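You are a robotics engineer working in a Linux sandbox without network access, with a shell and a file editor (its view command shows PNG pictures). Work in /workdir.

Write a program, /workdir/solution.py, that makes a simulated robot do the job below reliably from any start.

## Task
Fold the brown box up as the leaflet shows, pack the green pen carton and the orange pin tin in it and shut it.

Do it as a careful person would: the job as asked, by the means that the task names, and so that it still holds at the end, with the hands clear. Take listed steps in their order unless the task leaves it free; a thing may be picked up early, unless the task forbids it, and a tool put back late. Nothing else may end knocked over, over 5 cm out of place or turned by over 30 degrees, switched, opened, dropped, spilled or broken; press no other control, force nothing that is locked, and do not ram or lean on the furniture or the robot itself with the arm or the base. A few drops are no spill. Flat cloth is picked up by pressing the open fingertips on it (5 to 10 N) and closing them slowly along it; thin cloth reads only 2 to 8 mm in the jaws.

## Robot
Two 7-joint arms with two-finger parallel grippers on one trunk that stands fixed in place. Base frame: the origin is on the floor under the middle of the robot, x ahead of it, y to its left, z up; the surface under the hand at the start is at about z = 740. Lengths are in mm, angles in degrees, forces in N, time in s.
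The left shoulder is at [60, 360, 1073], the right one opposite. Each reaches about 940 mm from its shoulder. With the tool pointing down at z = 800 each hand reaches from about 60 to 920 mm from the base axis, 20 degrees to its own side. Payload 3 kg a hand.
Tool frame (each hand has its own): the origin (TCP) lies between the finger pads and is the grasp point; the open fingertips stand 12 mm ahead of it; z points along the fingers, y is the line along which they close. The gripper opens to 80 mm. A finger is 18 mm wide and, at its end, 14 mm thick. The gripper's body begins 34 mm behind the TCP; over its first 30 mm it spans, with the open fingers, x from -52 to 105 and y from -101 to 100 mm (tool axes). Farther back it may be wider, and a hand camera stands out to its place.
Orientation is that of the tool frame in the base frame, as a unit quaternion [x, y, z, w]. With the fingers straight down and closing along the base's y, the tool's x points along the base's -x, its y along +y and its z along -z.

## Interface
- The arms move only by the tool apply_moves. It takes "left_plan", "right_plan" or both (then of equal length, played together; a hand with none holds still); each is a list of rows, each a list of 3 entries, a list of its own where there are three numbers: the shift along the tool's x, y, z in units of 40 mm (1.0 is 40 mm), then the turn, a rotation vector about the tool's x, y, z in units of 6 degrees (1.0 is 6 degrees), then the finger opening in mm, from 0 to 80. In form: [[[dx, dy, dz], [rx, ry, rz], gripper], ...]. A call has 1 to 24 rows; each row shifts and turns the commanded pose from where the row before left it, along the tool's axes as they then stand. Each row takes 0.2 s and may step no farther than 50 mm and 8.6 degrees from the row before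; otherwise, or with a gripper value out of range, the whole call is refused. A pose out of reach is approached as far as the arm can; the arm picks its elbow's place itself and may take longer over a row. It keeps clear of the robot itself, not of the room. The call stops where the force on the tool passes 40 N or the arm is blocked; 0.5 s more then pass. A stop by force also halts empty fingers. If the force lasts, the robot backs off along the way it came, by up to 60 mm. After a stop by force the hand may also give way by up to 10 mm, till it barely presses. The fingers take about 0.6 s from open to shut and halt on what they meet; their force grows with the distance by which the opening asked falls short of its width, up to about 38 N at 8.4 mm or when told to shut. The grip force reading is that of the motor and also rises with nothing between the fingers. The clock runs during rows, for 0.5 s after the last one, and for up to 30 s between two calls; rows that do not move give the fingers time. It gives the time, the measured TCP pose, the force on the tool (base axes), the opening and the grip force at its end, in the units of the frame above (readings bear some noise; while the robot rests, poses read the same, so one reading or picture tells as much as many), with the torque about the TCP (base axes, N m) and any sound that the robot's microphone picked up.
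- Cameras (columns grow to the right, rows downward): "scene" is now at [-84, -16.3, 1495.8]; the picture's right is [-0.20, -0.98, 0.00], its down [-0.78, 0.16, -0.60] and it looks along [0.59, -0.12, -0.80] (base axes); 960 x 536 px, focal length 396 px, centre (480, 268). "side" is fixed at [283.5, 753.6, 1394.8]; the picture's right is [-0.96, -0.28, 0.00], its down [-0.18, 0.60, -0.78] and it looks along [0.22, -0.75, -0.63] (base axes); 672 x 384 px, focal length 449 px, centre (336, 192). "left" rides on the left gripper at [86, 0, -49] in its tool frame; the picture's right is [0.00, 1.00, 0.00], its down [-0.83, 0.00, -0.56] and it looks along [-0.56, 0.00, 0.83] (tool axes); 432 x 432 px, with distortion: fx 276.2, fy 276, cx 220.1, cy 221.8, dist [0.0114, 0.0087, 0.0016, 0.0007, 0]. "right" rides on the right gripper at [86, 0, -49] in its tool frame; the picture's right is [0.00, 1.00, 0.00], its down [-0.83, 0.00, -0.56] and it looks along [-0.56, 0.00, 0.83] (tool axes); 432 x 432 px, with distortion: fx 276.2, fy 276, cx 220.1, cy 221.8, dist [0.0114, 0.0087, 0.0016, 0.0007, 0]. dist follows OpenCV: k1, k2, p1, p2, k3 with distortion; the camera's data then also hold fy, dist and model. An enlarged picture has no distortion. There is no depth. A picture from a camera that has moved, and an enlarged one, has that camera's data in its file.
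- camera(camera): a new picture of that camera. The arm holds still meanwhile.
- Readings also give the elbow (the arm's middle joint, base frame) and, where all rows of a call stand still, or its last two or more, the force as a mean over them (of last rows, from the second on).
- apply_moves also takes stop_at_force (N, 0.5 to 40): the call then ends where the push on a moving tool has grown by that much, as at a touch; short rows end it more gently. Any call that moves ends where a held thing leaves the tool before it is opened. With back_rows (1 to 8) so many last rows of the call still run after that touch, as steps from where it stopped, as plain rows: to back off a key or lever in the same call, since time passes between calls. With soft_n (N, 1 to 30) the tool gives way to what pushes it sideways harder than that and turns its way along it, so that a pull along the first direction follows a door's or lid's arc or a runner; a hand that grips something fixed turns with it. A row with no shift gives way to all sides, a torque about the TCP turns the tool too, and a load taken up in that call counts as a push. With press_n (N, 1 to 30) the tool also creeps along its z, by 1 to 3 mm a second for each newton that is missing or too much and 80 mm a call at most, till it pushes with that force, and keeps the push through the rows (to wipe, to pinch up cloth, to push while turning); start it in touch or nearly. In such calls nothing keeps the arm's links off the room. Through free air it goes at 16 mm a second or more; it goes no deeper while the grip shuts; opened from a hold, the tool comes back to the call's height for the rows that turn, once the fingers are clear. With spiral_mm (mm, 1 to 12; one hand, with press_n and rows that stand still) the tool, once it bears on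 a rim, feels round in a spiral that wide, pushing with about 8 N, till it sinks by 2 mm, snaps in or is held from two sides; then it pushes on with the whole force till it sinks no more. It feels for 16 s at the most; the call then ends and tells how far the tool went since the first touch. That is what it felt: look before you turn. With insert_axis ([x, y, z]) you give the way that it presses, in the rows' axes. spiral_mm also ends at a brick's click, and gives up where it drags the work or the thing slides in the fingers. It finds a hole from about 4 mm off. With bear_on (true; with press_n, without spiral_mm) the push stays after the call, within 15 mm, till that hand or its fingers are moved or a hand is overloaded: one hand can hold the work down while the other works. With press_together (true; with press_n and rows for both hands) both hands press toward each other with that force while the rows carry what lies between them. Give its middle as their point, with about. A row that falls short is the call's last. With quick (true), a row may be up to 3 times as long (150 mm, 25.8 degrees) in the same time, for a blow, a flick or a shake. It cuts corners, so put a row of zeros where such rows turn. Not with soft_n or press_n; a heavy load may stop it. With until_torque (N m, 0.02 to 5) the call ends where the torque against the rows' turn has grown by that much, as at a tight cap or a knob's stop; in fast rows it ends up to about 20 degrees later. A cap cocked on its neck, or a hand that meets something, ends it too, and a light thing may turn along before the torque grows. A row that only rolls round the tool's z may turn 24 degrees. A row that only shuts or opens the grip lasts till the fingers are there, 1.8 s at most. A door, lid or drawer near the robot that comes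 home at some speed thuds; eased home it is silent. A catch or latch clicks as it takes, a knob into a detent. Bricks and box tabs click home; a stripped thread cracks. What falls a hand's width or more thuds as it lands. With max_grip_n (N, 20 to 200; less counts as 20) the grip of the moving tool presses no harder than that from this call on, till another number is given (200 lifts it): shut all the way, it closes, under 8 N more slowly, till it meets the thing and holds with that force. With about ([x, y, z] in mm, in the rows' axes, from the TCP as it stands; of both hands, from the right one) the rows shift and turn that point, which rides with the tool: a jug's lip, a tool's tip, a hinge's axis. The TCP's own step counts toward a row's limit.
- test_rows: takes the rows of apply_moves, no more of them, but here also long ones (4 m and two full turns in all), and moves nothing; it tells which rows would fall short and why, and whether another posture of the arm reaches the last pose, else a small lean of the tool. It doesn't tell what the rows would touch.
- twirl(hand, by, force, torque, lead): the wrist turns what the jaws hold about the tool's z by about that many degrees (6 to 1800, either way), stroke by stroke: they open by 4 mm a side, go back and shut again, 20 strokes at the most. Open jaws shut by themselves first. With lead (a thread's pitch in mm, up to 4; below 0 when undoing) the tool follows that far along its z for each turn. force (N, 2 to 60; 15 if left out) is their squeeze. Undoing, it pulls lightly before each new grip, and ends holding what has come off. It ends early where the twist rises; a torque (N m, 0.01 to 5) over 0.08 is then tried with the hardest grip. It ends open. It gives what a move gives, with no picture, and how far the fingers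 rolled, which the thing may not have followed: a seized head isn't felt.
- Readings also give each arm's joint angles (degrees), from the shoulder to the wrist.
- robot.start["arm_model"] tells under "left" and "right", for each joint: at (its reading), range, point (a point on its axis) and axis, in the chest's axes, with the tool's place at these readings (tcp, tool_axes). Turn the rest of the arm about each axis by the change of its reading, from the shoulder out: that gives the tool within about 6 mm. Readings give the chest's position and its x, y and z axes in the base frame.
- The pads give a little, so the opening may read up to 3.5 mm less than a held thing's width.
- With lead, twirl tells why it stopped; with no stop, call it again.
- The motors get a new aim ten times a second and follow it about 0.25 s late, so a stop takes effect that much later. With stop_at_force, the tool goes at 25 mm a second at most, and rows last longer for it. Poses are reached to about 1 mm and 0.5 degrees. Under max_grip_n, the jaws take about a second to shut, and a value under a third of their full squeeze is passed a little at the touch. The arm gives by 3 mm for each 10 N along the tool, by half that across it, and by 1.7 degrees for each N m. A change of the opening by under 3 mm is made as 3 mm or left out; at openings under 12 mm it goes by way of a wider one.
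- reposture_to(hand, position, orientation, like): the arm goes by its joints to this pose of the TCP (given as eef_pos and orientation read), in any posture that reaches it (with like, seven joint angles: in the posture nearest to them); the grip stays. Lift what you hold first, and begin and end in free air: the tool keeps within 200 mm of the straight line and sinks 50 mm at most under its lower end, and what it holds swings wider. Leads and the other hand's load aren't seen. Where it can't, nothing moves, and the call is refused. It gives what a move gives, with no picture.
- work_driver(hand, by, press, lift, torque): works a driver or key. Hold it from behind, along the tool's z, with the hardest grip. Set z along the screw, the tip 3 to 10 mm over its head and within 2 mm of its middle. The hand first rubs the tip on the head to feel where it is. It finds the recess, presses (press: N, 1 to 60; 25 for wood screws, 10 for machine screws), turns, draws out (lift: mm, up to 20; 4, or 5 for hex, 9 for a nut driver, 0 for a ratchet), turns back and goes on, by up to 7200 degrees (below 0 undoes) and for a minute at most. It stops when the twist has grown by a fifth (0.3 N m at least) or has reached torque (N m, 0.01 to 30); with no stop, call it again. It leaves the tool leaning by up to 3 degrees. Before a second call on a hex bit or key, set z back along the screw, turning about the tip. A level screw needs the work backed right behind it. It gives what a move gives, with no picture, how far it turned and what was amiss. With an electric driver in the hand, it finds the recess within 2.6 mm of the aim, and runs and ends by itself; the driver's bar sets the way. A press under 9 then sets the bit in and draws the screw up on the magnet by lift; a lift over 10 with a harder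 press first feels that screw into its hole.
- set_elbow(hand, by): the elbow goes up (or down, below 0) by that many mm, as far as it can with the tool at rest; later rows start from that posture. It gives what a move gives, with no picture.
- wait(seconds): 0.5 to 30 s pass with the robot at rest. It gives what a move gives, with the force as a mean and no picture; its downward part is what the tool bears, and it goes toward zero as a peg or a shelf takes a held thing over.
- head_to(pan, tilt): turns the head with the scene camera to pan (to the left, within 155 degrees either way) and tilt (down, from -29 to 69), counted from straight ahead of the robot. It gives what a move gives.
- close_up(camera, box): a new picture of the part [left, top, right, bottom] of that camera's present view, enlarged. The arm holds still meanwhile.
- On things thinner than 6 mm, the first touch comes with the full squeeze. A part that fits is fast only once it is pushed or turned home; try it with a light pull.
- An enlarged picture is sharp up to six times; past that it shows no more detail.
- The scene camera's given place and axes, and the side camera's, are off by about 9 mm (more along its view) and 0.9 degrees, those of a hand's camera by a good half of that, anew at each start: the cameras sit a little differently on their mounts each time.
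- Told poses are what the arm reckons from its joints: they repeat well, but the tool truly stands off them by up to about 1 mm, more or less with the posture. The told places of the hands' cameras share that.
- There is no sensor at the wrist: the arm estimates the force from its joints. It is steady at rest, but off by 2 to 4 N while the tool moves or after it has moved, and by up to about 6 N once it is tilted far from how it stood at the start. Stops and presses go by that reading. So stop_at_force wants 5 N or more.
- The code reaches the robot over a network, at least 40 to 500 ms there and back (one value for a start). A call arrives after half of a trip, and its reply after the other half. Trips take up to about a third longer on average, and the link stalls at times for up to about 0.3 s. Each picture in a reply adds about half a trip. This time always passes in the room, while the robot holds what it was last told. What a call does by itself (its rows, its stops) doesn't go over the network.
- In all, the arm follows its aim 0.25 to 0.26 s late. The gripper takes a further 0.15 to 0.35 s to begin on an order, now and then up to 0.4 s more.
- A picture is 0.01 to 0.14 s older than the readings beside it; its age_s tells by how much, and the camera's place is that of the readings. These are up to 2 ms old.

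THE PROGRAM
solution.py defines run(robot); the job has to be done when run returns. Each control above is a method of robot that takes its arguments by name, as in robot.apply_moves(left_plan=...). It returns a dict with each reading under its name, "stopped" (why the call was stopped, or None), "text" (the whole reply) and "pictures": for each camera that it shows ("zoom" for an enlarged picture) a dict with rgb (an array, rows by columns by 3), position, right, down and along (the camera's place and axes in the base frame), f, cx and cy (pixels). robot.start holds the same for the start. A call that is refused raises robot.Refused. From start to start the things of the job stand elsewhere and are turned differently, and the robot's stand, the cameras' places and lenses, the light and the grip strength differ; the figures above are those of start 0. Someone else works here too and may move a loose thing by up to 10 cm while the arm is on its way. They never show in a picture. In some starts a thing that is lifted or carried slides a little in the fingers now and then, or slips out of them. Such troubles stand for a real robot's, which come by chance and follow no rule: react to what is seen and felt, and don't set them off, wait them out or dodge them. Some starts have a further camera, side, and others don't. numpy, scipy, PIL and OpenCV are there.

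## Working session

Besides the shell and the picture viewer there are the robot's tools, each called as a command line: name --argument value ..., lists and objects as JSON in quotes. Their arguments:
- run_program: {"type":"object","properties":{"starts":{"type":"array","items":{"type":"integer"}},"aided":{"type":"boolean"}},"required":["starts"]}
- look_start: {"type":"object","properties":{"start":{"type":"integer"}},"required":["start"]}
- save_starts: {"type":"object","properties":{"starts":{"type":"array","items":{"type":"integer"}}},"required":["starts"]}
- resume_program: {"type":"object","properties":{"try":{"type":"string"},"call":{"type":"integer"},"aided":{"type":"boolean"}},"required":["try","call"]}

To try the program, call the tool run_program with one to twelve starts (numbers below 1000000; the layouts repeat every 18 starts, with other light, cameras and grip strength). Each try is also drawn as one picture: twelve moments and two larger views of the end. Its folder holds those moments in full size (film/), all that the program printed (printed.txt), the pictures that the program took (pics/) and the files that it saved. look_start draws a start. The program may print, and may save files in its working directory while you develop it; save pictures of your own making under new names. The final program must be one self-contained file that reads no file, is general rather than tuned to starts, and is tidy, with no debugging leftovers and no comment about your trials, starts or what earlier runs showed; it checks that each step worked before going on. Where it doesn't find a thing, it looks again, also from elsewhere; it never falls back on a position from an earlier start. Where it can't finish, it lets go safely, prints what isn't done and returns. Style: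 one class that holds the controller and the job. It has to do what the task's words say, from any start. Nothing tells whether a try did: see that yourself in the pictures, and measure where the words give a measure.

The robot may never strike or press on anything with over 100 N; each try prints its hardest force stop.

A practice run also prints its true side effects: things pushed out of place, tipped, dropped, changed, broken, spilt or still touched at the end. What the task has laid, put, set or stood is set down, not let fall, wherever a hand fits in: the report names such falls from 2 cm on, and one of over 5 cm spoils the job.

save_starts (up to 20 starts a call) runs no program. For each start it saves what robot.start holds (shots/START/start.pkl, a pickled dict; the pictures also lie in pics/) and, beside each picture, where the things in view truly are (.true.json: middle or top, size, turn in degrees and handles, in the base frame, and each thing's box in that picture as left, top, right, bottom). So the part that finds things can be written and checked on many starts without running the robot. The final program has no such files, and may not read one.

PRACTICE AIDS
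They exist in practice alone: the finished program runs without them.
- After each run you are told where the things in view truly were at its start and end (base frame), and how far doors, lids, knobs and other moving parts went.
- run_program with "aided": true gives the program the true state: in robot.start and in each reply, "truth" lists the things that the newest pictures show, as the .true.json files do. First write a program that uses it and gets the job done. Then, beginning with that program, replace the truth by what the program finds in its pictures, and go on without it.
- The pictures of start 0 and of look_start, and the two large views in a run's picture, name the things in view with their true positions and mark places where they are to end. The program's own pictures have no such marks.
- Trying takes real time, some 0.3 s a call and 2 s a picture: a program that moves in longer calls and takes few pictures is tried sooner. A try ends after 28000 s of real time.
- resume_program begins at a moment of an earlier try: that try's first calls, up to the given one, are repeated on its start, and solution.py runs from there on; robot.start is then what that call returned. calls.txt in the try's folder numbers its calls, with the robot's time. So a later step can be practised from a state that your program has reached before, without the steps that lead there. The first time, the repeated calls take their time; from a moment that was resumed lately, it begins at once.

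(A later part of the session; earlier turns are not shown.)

run_program --starts '[0,10,2,17,6,12]' --aided true

```text
start 0: the program ran to its end; ended at 279 s after 147 calls; force stops 0; side effects: none; picture: runs/057_start0/film.png
truly, at the start (base frame, mm): brown box middle [574.0, 65.0, 741.0], turned -14.0 degrees; green pen carton middle [402.0, -190.0, 749.0], turned 144.0 degrees; brown box inside top [575.0, 67.0, 743.0], turned -14.0 degrees; orange pin tin middle [562.0, -185.0, 749.0], turned 175.0 degrees; brown box left back ear middle [485.0, 198.0, 741.0], turned to 0.0 degrees (shut 90.0, open 0.0); brown box back wall middle [601.0, 171.0, 741.0], turned to -0.0 degrees (shut 90.0, open 0.0); brown box left side middle [459.0, 94.0, 741.0], turned to 0.0 degrees (shut 90.0, open 0.0); brown box left lid wing middle [522.0, 302.0, 741.0], turned to 0.0 degrees (shut 90.0, open 0.0); brown box lid middle [626.0, 272.0, 741.0], turned to 0.0 degrees (shut 90.0, open 0.0); brown box right back ear middle [716.0, 140.0, 741.0], turned to 0.0 degrees (shut 90.0, open 0.0); brown box inner wall middle [533.0, -100.0, 741.0], turned to -0.0 degrees (shut 90.0, open 0.0); brown box left front ear middle [433.0, -10.0, 741.0], turned to -0.0 degrees (shut 90.0, open 0.0); brown box front wall middle [548.0, -41.0, 741.0], turned to -0.0 degrees (shut 90.0, open 0.0); brown box right side middle [690.0, 36.0, 741.0], turned to 0.0 degrees (shut 90.0, open 0.0); brown box wall top middle [540.0, -71.0, 741.0], turned to -0.0 degrees (shut 90.0, open 0.0); brown box right lid wing middle [732.0, 249.0, 741.0], turned to 0.0 degrees (shut 90.0, open 0.0)
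truly, at the end (base frame, mm): brown box middle [577.0, 63.0, 742.0], turned -14.0 degrees; green pen carton middle [707.0, -180.0, 749.0], turned -120.0 degrees; brown box inside top [578.0, 65.0, 743.0], turned -14.0 degrees; orange pin tin middle [792.0, -227.0, 749.0], turned 175.0 degrees; thumb nut middle [580.0, 650.0, 747.0], turned 90.0 degrees; die spring middle [660.0, 650.0, 752.0], turned 90.0 degrees; brown box left lid wing middle [525.0, 300.0, 742.0], turned to 0.0 degrees (shut 90.0, open 0.0); brown box lid flap middle [653.0, 367.0, 741.0], turned to -0.0 degrees (shut 90.0, open 0.0)
truly, parts that move: brown box left back ear turns from 90 (shut) to 0 (open) degrees: 0 at the start, 0 to 0 on the way, 0 at the end; brown box back wall turns from 90 (shut) to 0 (open) degrees: -0 at the start, -0 to -0 on the way, -0 at the end; brown box left side turns from 90 (shut) to 0 (open) degrees: 0 at the start, 0 to 0 on the way, 0 at the end; brown box left lid wing turns from 90 (shut) to 0 (open) degrees: 0 at the start, 0 to 0 on the way, 0 at the end; brown box lid turns from 90 (shut) to 0 (open) degrees: 0 at the start, 0 to 0 on the way, 0 at the end; brown box right back ear turns from 90 (shut) to 0 (open) degrees: 0 at the start, 0 to 0 on the way, 0 at the end; brown box inner wall turns from 90 (shut) to 0 (open) degrees: -0 at the start, -0 to -0 on the way, -0 at the end; brown box left front ear turns from 90 (shut) to 0 (open) degrees: -0 at the start, -0 to -0 on the way, 0 at the end
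Stopped: folding one side up failed. Not done: folding one side up; folding the other side up; folding the front ears in; rolling the front wall over them; folding the back ears in; folding the lid's flap; folding the lid's left wing; folding the lid's right wing; folding the back wall up; packing the green pen carton; packing the orange pin tin; shutting the lid.
calls 147 t 278.9

start 10: the program ran to its end; ended at 656 s after 293 calls; force stops 7, the hardest at 43 N; side effects: none; picture: runs/057_start10/film.png
truly, at the start (base frame, mm): brown box middle [418.0, 260.0, 742.0], turned -17.0 degrees; green pen carton middle [424.0, -39.0, 749.0], turned -98.0 degrees; brown box inside top [419.0, 262.0, 743.0], turned -17.0 degrees; orange pin tin middle [518.0, -19.0, 749.0], turned -121.0 degrees; brown box right front ear middle [500.0, 122.0, 742.0], turned to 0.0 degrees (shut 90.0, open 0.0); brown box left back ear middle [337.0, 398.0, 742.0], turned to -0.0 degrees (shut 90.0, open 0.0); brown box back wall middle [451.0, 365.0, 742.0], turned to -0.1 degrees (shut 90.0, open 0.0); brown box left lid wing middle [379.0, 499.0, 742.0], turned to -0.0 degrees (shut 90.0, open 0.0); brown box inner wall middle [368.0, 98.0, 742.0], turned to 0.0 degrees (shut 90.0, open 0.0); brown box wall top middle [377.0, 127.0, 742.0], turned to -0.0 degrees (shut 90.0, open 0.0); brown box lid middle [482.0, 464.0, 742.0], turned to 0.1 degrees (shut 90.0, open 0.0); brown box left side middle [305.0, 296.0, 742.0], turned to -0.0 degrees (shut 90.0, open 0.0); brown box front wall middle [386.0, 156.0, 742.0], turned to 0.0 degrees (shut 90.0, open 0.0); brown box right side middle [532.0, 225.0, 742.0], turned to -0.0 degrees (shut 90.0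, open 0.0); brown box right back ear middle [564.0, 328.0, 742.0], turned to -0.0 degrees (shut 90.0, open 0.0); brown box lid flap middle [511.0, 559.0, 741.0], turned to -0.0 degrees (shut 90.0, open 0.0)
truly, at the end (base frame, mm): brown box middle [501.0, 92.0, 741.0], turned 1.0 degrees; green pen carton middle [707.0, -22.0, 749.0], turned -105.0 degrees; brown box inside top [501.0, 94.0, 743.0], turned 1.0 degrees; orange pin tin middle [755.0, -83.0, 749.0], turned 164.0 degrees; brown box lid flap middle [495.0, 405.0, 742.0], turned to 0.1 degrees (shut 90.0, open 0.0); brown box left lid wing middle [388.0, 307.0, 742.0], turned to 0.2 degrees (shut 90.0, open 0.0); brown box lid middle [497.0, 305.0, 742.0], turned to -0.0 degrees (shut 90.0, open 0.0); brown box right lid wing middle [605.0, 311.0, 742.0], turned to 0.3 degrees (shut 90.0, open 0.0); thumb nut middle [580.0, 800.0, 747.0], turned 90.0 degrees
truly, parts that move: brown box right front ear turns from 90 (shut) to 0 (open) degrees: 0 at the start, -20.5 to 157.3 on the way, 30.4 at the end; brown box left back ear turns from 90 (shut) to 0 (open) degrees: -0 at the start, -25.8 to 8.3 on the way, 0.8 at the end; brown box back wall turns from 90 (shut) to 0 (open) degrees: -0.1 at the start, -0.1 to 9.1 on the way, 0 at the end; brown box left lid wing turns from 90 (shut) to 0 (open) degrees: -0 at the start, -0 to 0.2 on the way, 0.2 at the end; brown box inner wall turns from 90 (shut) to 0 (open) degrees: 0 at the start, 0 to 149.7 on the way, 77.1 at the end; brown box wall top turns from 90 (shut) to 0 (open) degrees: -0 at the start, -0 to 105.8 on the way, 102.3 at the end; brown box lid turns from 90 (shut) to 0 (open) degrees: 0.1 at the start, 0 to 1.4 on the way, -0 at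 the end; brown box left side turns from 90 (shut) to 0 (open) degrees: -0 at the start, -0 to 145.7 on the way, 19.3 at the end
Stopped: the box can't be made out. Not done: rolling the front wall over them; folding the back ears in; folding the lid's flap; folding the lid's left wing; folding the lid's right wing; folding the back wall up; packing the green pen carton; packing the orange pin tin; shutting the lid.
calls 293 t 656.2

start 2: the program ran to its end; ended at 315 s after 160 calls; force stops 0; side effects: none; picture: runs/057_start2/film.png
truly, at the start (base frame, mm): brown box middle [463.0, 215.0, 741.0], turned -18.0 degrees; green pen carton middle [331.0, -44.0, 749.0], turned -58.0 degrees; brown box inside top [464.0, 217.0, 743.0], turned -18.0 degrees; orange pin tin middle [500.0, -65.0, 749.0], turned -158.0 degrees; brown box back wall middle [497.0, 319.0, 741.0], turned to -0.0 degrees (shut 90.0, open 0.0); brown box left back ear middle [384.0, 354.0, 741.0], turned to 0.0 degrees (shut 90.0, open 0.0); brown box left side middle [350.0, 252.0, 741.0], turned to 0.0 degrees (shut 90.0, open 0.0); brown box lid middle [530.0, 418.0, 741.0], turned to 0.0 degrees (shut 90.0, open 0.0); brown box right back ear middle [610.0, 280.0, 741.0], turned to 0.0 degrees (shut 90.0, open 0.0); brown box right side middle [576.0, 178.0, 741.0], turned to 0.0 degrees (shut 90.0, open 0.0); brown box left lid wing middle [428.0, 455.0, 741.0], turned to 0.0 degrees (shut 90.0, open 0.0); brown box front wall middle [429.0, 111.0, 741.0], turned to -0.0 degrees (shut 90.0, open 0.0); brown box left front ear middle [316.0, 150.0, 741.0], turned to -0.0 degrees (shut 90.0, open 0.0); brown box right lid wing middle [634.0, 387.0, 741.0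], turned to 0.0 degrees (shut 90.0, open 0.0); brown box wall top middle [419.0, 82.0, 741.0], turned to -0.0 degrees (shut 90.0, open 0.0); brown box right front ear middle [542.0, 76.0, 741.0], turned to -0.0 degrees (shut 90.0, open 0.0)
truly, at the end (base frame, mm): brown box middle [463.0, 214.0, 742.0], turned -18.0 degrees; green pen carton middle [684.0, -92.0, 749.0], turned -105.0 degrees; brown box inside top [463.0, 216.0, 743.0], turned -18.0 degrees; orange pin tin middle [767.0, -132.0, 749.0], turned -158.0 degrees; brown box left lid wing middle [428.0, 454.0, 742.0], turned to 0.0 degrees (shut 90.0, open 0.0); brown box lid flap middle [560.0, 511.0, 742.0], turned to -0.0 degrees (shut 90.0, open 0.0); brown box lid middle [529.0, 417.0, 742.0], turned to 0.0 degrees (shut 90.0, open 0.0); brown box left back ear middle [383.0, 354.0, 742.0], turned to 0.0 degrees (shut 90.0, open 0.0); thumb nut middle [530.0, 750.0, 747.0], turned 90.0 degrees; brown box back wall middle [497.0, 318.0, 742.0], turned to -0.0 degrees (shut 90.0, open 0.0); brown box right lid wing middle [633.0, 386.0, 742.0], turned to 0.1 degrees (shut 90.0, open 0.0); die spring middle [610.0, 750.0, 752.0], turned 90.0 degrees; brown box left side middle [350.0, 251.0, 742.0], turned to 0.0 degrees (shut 90.0, open 0.0)
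truly, parts that move: brown box back wall turns from 90 (shut) to 0 (open) degrees: -0 at the start, -0 to -0 on the way, -0 at the end; brown box left back ear turns from 90 (shut) to 0 (open) degrees: 0 at the start, 0 to 0 on the way, 0 at the end; brown box left side turns from 90 (shut) to 0 (open) degrees: 0 at the start, 0 to 0 on the way, 0 at the end; brown box lid turns from 90 (shut) to 0 (open) degrees: 0 at the start, 0 to 0 on the way, 0 at the end; brown box right back ear turns from 90 (shut) to 0 (open) degrees: 0 at the start, 0 to 0.1 on the way, 0.1 at the end; brown box right side turns from 90 (shut) to 0 (open) degrees: 0 at the start, 0 to 0.1 on the way, 0.1 at the end; brown box left lid wing turns from 90 (shut) to 0 (open) degrees: 0 at the start, 0 to 0 on the way, 0 at the end; brown box front wall turns from 90 (shut) to 0 (open) degrees: -0 at the start, -0 to -0 on the way, 0 at the end
Stopped: folding one side up failed. Not done: folding one side up; folding the other side up; folding the front ears in; rolling the front wall over them; folding the back ears in; folding the lid's flap; folding the lid's left wing; folding the lid's right wing; folding the back wall up; packing the green pen carton; packing the orange pin tin; shutting the lid.
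calls 160 t 314.7

start 17: the program ran to its end; ended at 534 s after 273 calls; force stops 16, the hardest at 43 N; side effects: none; picture: runs/057_start17/film.png
truly, at the start (base frame, mm): brown box middle [448.0, 276.0, 741.0], turned -13.0 degrees; green pen carton middle [404.0, -44.0, 749.0], turned 102.0 degrees; brown box inside top [449.0, 278.0, 743.0], turned -13.0 degrees; orange pin tin middle [624.0, 46.0, 749.0], turned 79.0 degrees; brown box left side middle [332.0, 303.0, 741.0], turned to 0.0 degrees (shut 90.0, open 0.0); brown box back wall middle [473.0, 383.0, 741.0], turned to -0.0 degrees (shut 90.0, open 0.0); brown box left back ear middle [357.0, 408.0, 741.0], turned to 0.0 degrees (shut 90.0, open 0.0); brown box left front ear middle [308.0, 198.0, 741.0], turned to -0.0 degrees (shut 90.0, open 0.0); brown box front wall middle [424.0, 170.0, 741.0], turned to -0.0 degrees (shut 90.0, open 0.0); brown box right side middle [564.0, 249.0, 741.0], turned to 0.0 degrees (shut 90.0, open 0.0); brown box lid middle [496.0, 484.0, 741.0], turned to 0.0 degrees (shut 90.0, open 0.0); brown box left lid wing middle [392.0, 512.0, 741.0], turned to 0.0 degrees (shut 90.0, open 0.0); brown box wall top middle [417.0, 140.0, 741.0], turned to -0.0 degrees (shut 90.0, open 0.0); brown box right back ear middle [588.0, 354.0, 741.0], turned to 0.0 degrees (shut 90.0, open 0.0); brown box right front ear middle [540.0, 144.0, 741.0], turned to -0.0 degrees (shut 90.0, open 0.0); brown box inner wall middle [410.0, 110.0, 741.0], turned to -0.0 degrees (shut 90.0, open 0.0)
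truly, at the end (base frame, mm): brown box middle [524.0, 71.0, 742.0], turned 4.0 degrees; green pen carton middle [734.0, -46.0, 751.0], turned 45.0 degrees; brown box inside top [524.0, 72.0, 743.0], turned 4.0 degrees; orange pin tin middle [770.0, -98.0, 749.0], turned 153.0 degrees; brown box lid flap middle [504.0, 383.0, 742.0], turned to 0.2 degrees (shut 90.0, open 0.0); brown box left lid wing middle [402.0, 280.0, 742.0], turned to 0.9 degrees (shut 90.0, open 0.0); brown box lid middle [510.0, 283.0, 742.0], turned to 0.0 degrees (shut 90.0, open 0.0); thumb nut middle [580.0, 800.0, 747.0], turned 90.0 degrees
truly, parts that move: brown box left side turns from 90 (shut) to 0 (open) degrees: 0 at the start, 0 to 144.7 on the way, 51.2 at the end; brown box back wall turns from 90 (shut) to 0 (open) degrees: -0 at the start, -0.2 to 0.2 on the way, -0 at the end; brown box left back ear turns from 90 (shut) to 0 (open) degrees: 0 at the start, -23.2 to 0.1 on the way, -5.1 at the end; brown box left front ear turns from 90 (shut) to 0 (open) degrees: -0 at the start, -23.2 to 160.7 on the way, 94.2 at the end; brown box front wall turns from 90 (shut) to 0 (open) degrees: -0 at the start, -0 to 131.2 on the way, 76.6 at the end; brown box right side turns from 90 (shut) to 0 (open) degrees: 0 at the start, 0 to 144.7 on the way, 51.3 at the end; brown box lid turns from 90 (shut) to 0 (open) degrees: 0 at the start, 0 to 0.1 on the way, 0 at the end; brown box left lid wing turns from 90 (shut) to 0 (open) degrees: 0 at the start, 0 to 1 on the way, 0.9 at the end
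Stopped: the box can't be made out. Not done: rolling the front wall over them; folding the back ears in; folding the lid's flap; folding the lid's left wing; folding the lid's right wing; folding the back wall up; packing the green pen carton; packing the orange pin tin; shutting the lid.
calls 273 t 534.2

start 6: the program ran to its end; ended at 662 s after 299 calls; force stops 3, the hardest at 48 N; side effects: none; picture: runs/057_start6/film.png
truly, at the start (base frame, mm): brown box middle [535.0, 147.0, 741.0], turned 23.0 degrees; green pen carton middle [533.0, -15.0, 752.0], turned -170.0 degrees; brown box inside top [534.0, 149.0, 743.0], turned 23.0 degrees; orange pin tin middle [704.0, 22.0, 751.0], turned -156.0 degrees; brown box left front ear middle [468.0, 1.0, 741.0], turned to -0.0 degrees (shut 90.0, open 0.0); brown box right lid wing middle [548.0, 389.0, 741.0], turned to 0.0 degrees (shut 90.0, open 0.0); brown box inner wall middle [602.0, -9.0, 741.0], turned to 0.0 degrees (shut 90.0, open 0.0); brown box wall top middle [590.0, 19.0, 741.0], turned to 0.0 degrees (shut 90.0, open 0.0); brown box right back ear middle [602.0, 293.0, 741.0], turned to 0.0 degrees (shut 90.0, open 0.0); brown box lid middle [450.0, 343.0, 741.0], turned to 0.0 degrees (shut 90.0, open 0.0); brown box front wall middle [578.0, 47.0, 741.0], turned to -0.0 degrees (shut 90.0, open 0.0); brown box back wall middle [492.0, 248.0, 741.0], turned to 0.0 degrees (shut 90.0, open 0.0); brown box lid flap middle [411.0, 435.0, 741.0], turned to 0.0 degrees (shut 90.0, open 0.0); brown box left side middle [425.0, 100.0, 742.0], turned to 0.0 degrees (shut 90.0, open 0.0); brown box right side middle [644.0, 195.0, 741.0], turned to 0.0 degrees (shut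 90.0, open 0.0); brown box left lid wing middle [350.0, 304.0, 741.0], turned to 0.0 degrees (shut 90.0, open 0.0)
truly, at the end (base frame, mm): brown box middle [474.0, 116.0, 742.0], turned -6.0 degrees; green pen carton middle [756.0, -71.0, 749.0], turned -165.0 degrees; brown box inside top [475.0, 118.0, 743.0], turned -6.0 degrees; orange pin tin middle [733.0, 10.0, 749.0], turned 159.0 degrees; brown box lid flap middle [510.0, 427.0, 742.0], turned to 0.0 degrees (shut 90.0, open 0.0); brown box left lid wing middle [391.0, 344.0, 742.0], turned to 0.3 degrees (shut 90.0, open 0.0); brown box lid middle [498.0, 328.0, 741.0], turned to 0.0 degrees (shut 90.0, open 0.0); brown box left back ear middle [388.0, 234.0, 768.0], turned to -6.5 degrees (shut 90.0, open 0.0); brown box right lid wing middle [606.0, 320.0, 742.0], turned to 0.5 degrees (shut 90.0, open 0.0)
truly, parts that move: brown box left front ear turns from 90 (shut) to 0 (open) degrees: -0 at the start, -25.2 to 153.9 on the way, 90.4 at the end; brown box right lid wing turns from 90 (shut) to 0 (open) degrees: 0 at the start, 0 to 0.5 on the way, 0.5 at the end; brown box inner wall turns from 90 (shut) to 0 (open) degrees: 0 at the start, 0 to 126 on the way, 72.8 at the end; brown box wall top turns from 90 (shut) to 0 (open) degrees: 0 at the start, 0 to 20.7 on the way, 9.1 at the end; brown box right back ear turns from 90 (shut) to 0 (open) degrees: 0 at the start, -24.9 to 0.1 on the way, -6.3 at the end; brown box lid turns from 90 (shut) to 0 (open) degrees: 0 at the start, 0 to 0.1 on the way, 0 at the end; brown box front wall turns from 90 (shut) to 0 (open) degrees: -0 at the start, -0 to 97 on the way, 54.6 at the end; brown box back wall turns from 90 (shut) to 0 (open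) degrees: 0 at the start, -0.1 to 0.2 on the way, -0 at the end
Stopped: rolling the front wall over them failed. Not done: rolling the front wall over them; folding the back ears in; folding the lid's flap; folding the lid's left wing; folding the lid's right wing; folding the back wall up; packing the green pen carton; packing the orange pin tin; shutting the lid.
calls 299 t 662.2

start 12: the program ran to its end; ended at 869 s after 431 calls; force stops 0; side effects: none; picture: runs/057_start12/film.png
truly, at the start (base frame, mm): brown box middle [441.0, 186.0, 742.0], turned -11.0 degrees; green pen carton middle [420.0, -125.0, 749.0], turned -156.0 degrees; brown box inside top [441.0, 187.0, 743.0], turned -11.0 degrees; orange pin tin middle [622.0, -49.0, 749.0], turned 139.0 degrees; box leaflet middle [766.0, 269.0, 873.0], turned -105.0 degrees; brown box right back ear middle [578.0, 269.0, 742.0], turned to -0.0 degrees (shut 90.0, open 0.0); brown box right lid wing middle [588.0, 378.0, 742.0], turned to -0.0 degrees (shut 90.0, open 0.0); brown box back wall middle [461.0, 293.0, 742.0], turned to -0.1 degrees (shut 90.0, open 0.0); brown box right side middle [558.0, 164.0, 742.0], turned to -0.0 degrees (shut 90.0, open 0.0); brown box lid middle [481.0, 395.0, 742.0], turned to 0.1 degrees (shut 90.0, open 0.0); brown box lid flap middle [499.0, 493.0, 741.0], turned to -0.0 degrees (shut 90.0, open 0.0); brown box inner wall middle [409.0, 18.0, 742.0], turned to 0.0 degrees (shut 90.0, open 0.0); brown box right front ear middle [538.0, 58.0, 742.0], turned to 0.0 degrees (shut 90.0, open 0.0); brown box left back ear middle [344.0, 314.0, 742.0], turned to -0.0 degrees (shut 90.0, open 0.0); brown box left lid wing middle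 [375.0, 419.0, 742.0], turned to -0.0 degrees (shut 90.0, open 0.0); brown box wall top middle [415.0, 48.0, 742.0], turned to -0.0 degrees (shut 90.0, open 0.0)
truly, at the end (base frame, mm): brown box middle [389.0, 12.0, 741.0], turned 0.0 degrees; green pen carton middle [389.0, -6.0, 752.0], turned -179.0 degrees; brown box inside top [389.0, 13.0, 743.0], turned 0.0 degrees; orange pin tin middle [390.0, 49.0, 752.0], turned 152.0 degrees; thumb nut middle [580.0, 700.0, 747.0], turned 90.0 degrees; die spring middle [660.0, 700.0, 752.0], turned 90.0 degrees
truly, parts that move: brown box right back ear turns from 90 (shut) to 0 (open) degrees: -0 at the start, -21.2 to 163.2 on the way, 89.5 at the end; brown box right lid wing turns from 90 (shut) to 0 (open) degrees: -0 at the start, -0 to 160.3 on the way, 93.6 at the end; brown box back wall turns from 90 (shut) to 0 (open) degrees: -0.1 at the start, -0.2 to 90.5 on the way, 87.8 at the end; brown box right side turns from 90 (shut) to 0 (open) degrees: -0 at the start, -0 to 144 on the way, 90.4 at the end; brown box lid turns from 90 (shut) to 0 (open) degrees: 0.1 at the start, -0.6 to 93.9 on the way, 93.9 at the end; brown box lid flap turns from 90 (shut) to 0 (open) degrees: -0 at the start, -0.1 to 107.9 on the way, 85.9 at the end; brown box inner wall turns from 90 (shut) to 0 (open) degrees: 0 at the start, 0 to 124.2 on the way, 100.9 at the end; brown box right front ear turns from 90 (shut) to 0 (open) degrees: 0 at the start, -21.2 to 154.6 on the way, 89.6 at the end
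The box is folded, packed and shut.
calls 431 t 868.5
```

```bash
cd /workdir && cut -c1-190 runs/057_start0/log.txt | tail -n +12 | head -90
```

```text
  25   42.7 ==== 2 folding one side up
  25   42.7 route [575.  64. -14.] LSR36 [480. -50. -12.] RSR30 F24 BE98 LF118 LLW27 RLW23 L60
  25   42.7 > put_aside green pen carton
  27   49.8   posture right [-90.  39. 114. 154. -46.  53.  60.]
  29   51.1   spot right ton [ 402.9 -192.6  144.1] True true [402.0, -190.0, 749.0] 144.0
  29   51.1   > pick green pen carton
  32   57.6   > put green pen carton [ 708. -180.   60.] 7.5
  40   71.7   spot right ton [ 707.5 -181.1   60.4] True true [707.0, -180.0, 749.0] -120.0
  40   71.7 > put_aside orange pin tin
  42   73.7   spot right tin [ 562.9 -186.7  143.8] True true [562.0, -185.0, 749.0] 175.0
  42   73.7   > pick orange pin tin
  45   80.4   > put orange pin tin [ 792. -228.   45.] 7.5
  53   92.0   spot right tin [ 793.9 -228.7   -1.6] True true [792.0, -227.0, 749.0] 175.0
  54   95.0 > hold left [52. 95.  3.] 80
  56   98.8   posture left [-34.  40.  63. 106. -41.  61.  31.]
  59  104.1   . l cmd [52.  95.  -4.1] off [ 1.2 -0.3  6.4] a0.2 F [-3.  1. 16.] o 80.0
  61  105.5 match right True est [576.3  63.4 -14.1]  | err [ 1.3 -1.2 -0. ] 
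  61  105.5 > lift right left side 20
  61  105.5   > push_edge right [-146.7   20.     0. ] [-1.  0.  0.] 5.3
  62  108.0     ! right hand out of reach, approached as far as the arm can: row 7 (row 7: the arm would meet the other arm; short by 35.0 mm and 0.0 degrees)
  62  108.0     . r cmd [-166.2   20.     8. ] off [ 23.5 -20.4  89.6] a0.6 F [-0. -0.  0.] o 0.0 j [ -7.  50.  62. 114. -59.  55.  11.]
  63  108.9     ! right hand out of reach, approached as far as the arm can: row 1 (row 1: the arm would meet the other arm; short by 4.0 mm and 0.0 degrees)
  63  108.9     . r cmd [-166.2   20.    -2. ] off [ 23.4 -20.3  98.7] a0.4 F [-1.  1.  0.] o 0.0 j [ -7.  50.  62. 114. -59.  55.  11.]
  63  108.9     interrupted: the fingers can't get down
  63  108.9   interrupted: the fingers can't get down
  63  108.9 > withdraw
  64  111.0   . r cmd [-166.2   20.    -2. ] off [ 23.2 -20.5  98.8] a0.4 F [-0.  1.  0.] o 16.0 j [ -7.  50.  62. 114. -59.  55.  11.]
  66  114.4   . l cmd [50.9 95.2 -4.1] off [1.4 0.1 6.3] a0.2 F [-2.  0. 17.] o 80.0
  71  126.7 ==== 2 folding one side up
  71  126.7 route [576.  63. -14.] LSR35 [480. -50. -12.] RSR30 F24 BE98 LF118 LLW27 RLW23 L60
  71  126.7 > hold left [52. 95.  3.] 80
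  73  132.1   posture left [-36.  43.  67. 105. -45.  63.  33.]
  76  137.5   . l cmd [52. 95. -4.] off [-0.  -0.7  6.3] a0.1 F [-5.  1. 15.] o 80.0
  78  143.4 posture right [-33.  38.  73. 117. -44.  59. -15.]
  79  144.5 ~  [576.  64. -14.   0.]
  80  144.5 match right True est [576.8  63.  -14.1]  | err [ 1.1 -1.2 -0. ] 
  80  144.5 > lift right left side 20
  80  144.5   > push_edge right [-146.7   20.     0. ] [-1.  0.  0.] 5.3
  81  147.0     ! right hand out of reach, approached as far as the arm can: row 7 (row 7: the arm would meet the other arm; short by 34.0 mm and 0.0 degrees)
  81  147.0     . r cmd [-166.2   20.     8. ] off [ 22.8 -18.9  89.3] a0.6 F [-1.  0.  1.] o 0.0 j [ -4.  46.  58. 114. -54.  51.   9.]
  82  149.1     . r cmd [-166.2   20.    -2. ] off [ 22.4 -18.1  89.7] a0.7 F [-0.  0.  0.] o 0.0 j [ -3.  47.  57. 114. -55.  50.   9.]
  82  149.1     interrupted: the fingers can't get down
  82  149.1   interrupted: the fingers can't get down
  82  149.1 > withdraw
  83  151.2   . r cmd [-166.2   20.    -2. ] off [ 23.3 -17.7  89.7] a0.7 F [-1.  0.  0.] o 16.0 j [ -3.  47.  57. 114. -55.  50.   9.]
  85  154.6   . l cmd [51.4 95.3 -4. ] off [ 1.  -0.6  6.3] a0.2 F [-4.  1. 15.] o 80.0
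  90  166.7 ==== 2 folding one side up
  90  166.7 route [577.  63. -14.] LSR35 [480. -50. -12.] RSR30 F24 BE98 LF118 LLW27 RLW23 L60
  90  166.7 > hold left [52. 95.  3.] 80
  92  171.5   posture left [-34.  40.  63. 105. -41.  61.  31.]
  95  176.7   . l cmd [52.  95.  -4.1] off [0.3 0.5 6.4] a0.2 F [-6.  2. 17.] o 80.0
  97  180.9 posture right [-35.  42.  75. 116. -47.  61. -13.]
  99  182.0 match right True est [577.8  62.6 -13.9]  | err [ 1.4 -1.3 -0. ] 
  99  182.0 > lift right left side 20
  99  182.0   > push_edge right [-146.7   20.     0. ] [-1.  0.  0.] 5.3
 100  184.5     ! right hand out of reach, approached as far as the arm can: row 7 (row 7: the arm would meet the other arm; short by 35.0 mm and 0.0 degrees)
 100  184.5     . r cmd [-166.2   20.     8. ] off [ 25.4 -20.1  89.6] a0.4 F [0. 0. 0.] o 0.0 j [ -6.  49.  61. 114. -57.  53.  10.]
 101  186.5     . r cmd [-166.2   20.    -2. ] off [ 25.1 -20.5  97.9] a0.4 F [0. 1. 0.] o 0.0 j [ -6.  49.  61. 114. -58.  54.  10.]
 101  186.5     interrupted: the fingers can't get down
 101  186.5   interrupted: the fingers can't get down
 101  186.5 > withdraw
 102  188.6   . r cmd [-166.2   20.    -2. ] off [ 24.9 -20.6  98. ] a0.4 F [0. 1. 0.] o 16.0 j [ -6.  49.  61. 114. -58.  54.  10.]
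 104  192.0   . l cmd [51.2 95.  -4.1] off [1.2 0.2 6.4] a0.2 F [-2.  2. 14.] o 80.0
 109  204.0 ==== 2 folding one side up
 109  204.0 route [578.  63. -14.] LSR34 [480. -50. -12.] RSR30 F24 BE98 LF118 LLW27 RLW23 L60
 109  204.0 > hold left [52. 95.  3.] 80
 111  208.6   posture left [-35.  42.  65. 105. -43.  62.  33.]
 114  214.0   . l cmd [52.  95.  -4.1] off [-0.5 -0.8  6.4] a0.1 F [-4. -0. 14.] o 80.0
 116  218.4 posture right [-35.  42.  75. 116. -47.  62. -13.]
 118  219.5 match right True est [578.   62.3 -14. ]  | err [ 1.  -1.1  0.1] 
 118  219.5 > lift right left side 20
 118  219.5   > push_edge right [-146.7   20.     0. ] [-1.  0.  0.] 5.3
 119  222.0     ! right hand out of reach, approached as far as the arm can: row 7 (row 7: the arm would meet the other arm; short by 35.0 mm and 0.0 degrees)
 119  222.0     . r cmd [-166.2   20.     8. ] off [ 26.9 -19.5  90.3] a0.4 F [ 0. -0.  1.] o 0.0 j [ -6.  49.  61. 114. -57.  53.  10.]
 120  224.1     . r cmd [-166.2   20.    -2. ] off [ 26.7 -19.1  98.9] a0.4 F [ 0. -0.  1.] o 0.0 j [ -6.  49.  60. 114. -57.  53.  10.]
 120  224.1     interrupted: the fingers can't get down
 120  224.1   interrupted: the fingers can't get down
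 120  224.1 > withdraw
 121  226.2   . r cmd [-166.2   20.    -2. ] off [ 27.  -19.1  98.6] a0.4 F [ 0. -0.  0.] o 16.0 j [ -6.  49.  60. 114. -57.  53.  10.]
 123  229.6   . l cmd [51.6 95.3 -4.1] off [ 0.3 -1.3  6.4] a0.1 F [-1. -0. 12.] o 80.0
 128  241.3 ==== 2 folding one side up
 128  241.3 route [578.  62. -14.] LSR34 [480. -50. -12.] RSR30 F24 BE98 LF118 LLW27 RLW23 L60
 128  241.3 > hold left [52. 95.  3.] 80
 130  245.9   posture left [-35.  43.  66. 105. -44.  63.  33.]
 133  251.2   . l cmd [52.  95.  -4.1] off [ 0.9 -0.2  6.3] a0.2 F [-5.  2. 15.] o 80.0
 135  255.5 posture right [-33.  38.  72. 116. -44.  59. -15.]
 136  256.6 ~  [578.  63. -14.   0.]
 137  256.6 match right True est [578.5  61.9 -14. ]  | err [ 0.8 -1.2  0. ] 
 137  256.6 > lift right left side 20
 137  256.6   > push_edge right [-146.7   20.     0. ] [-1.  0.  0.] 5.3
```

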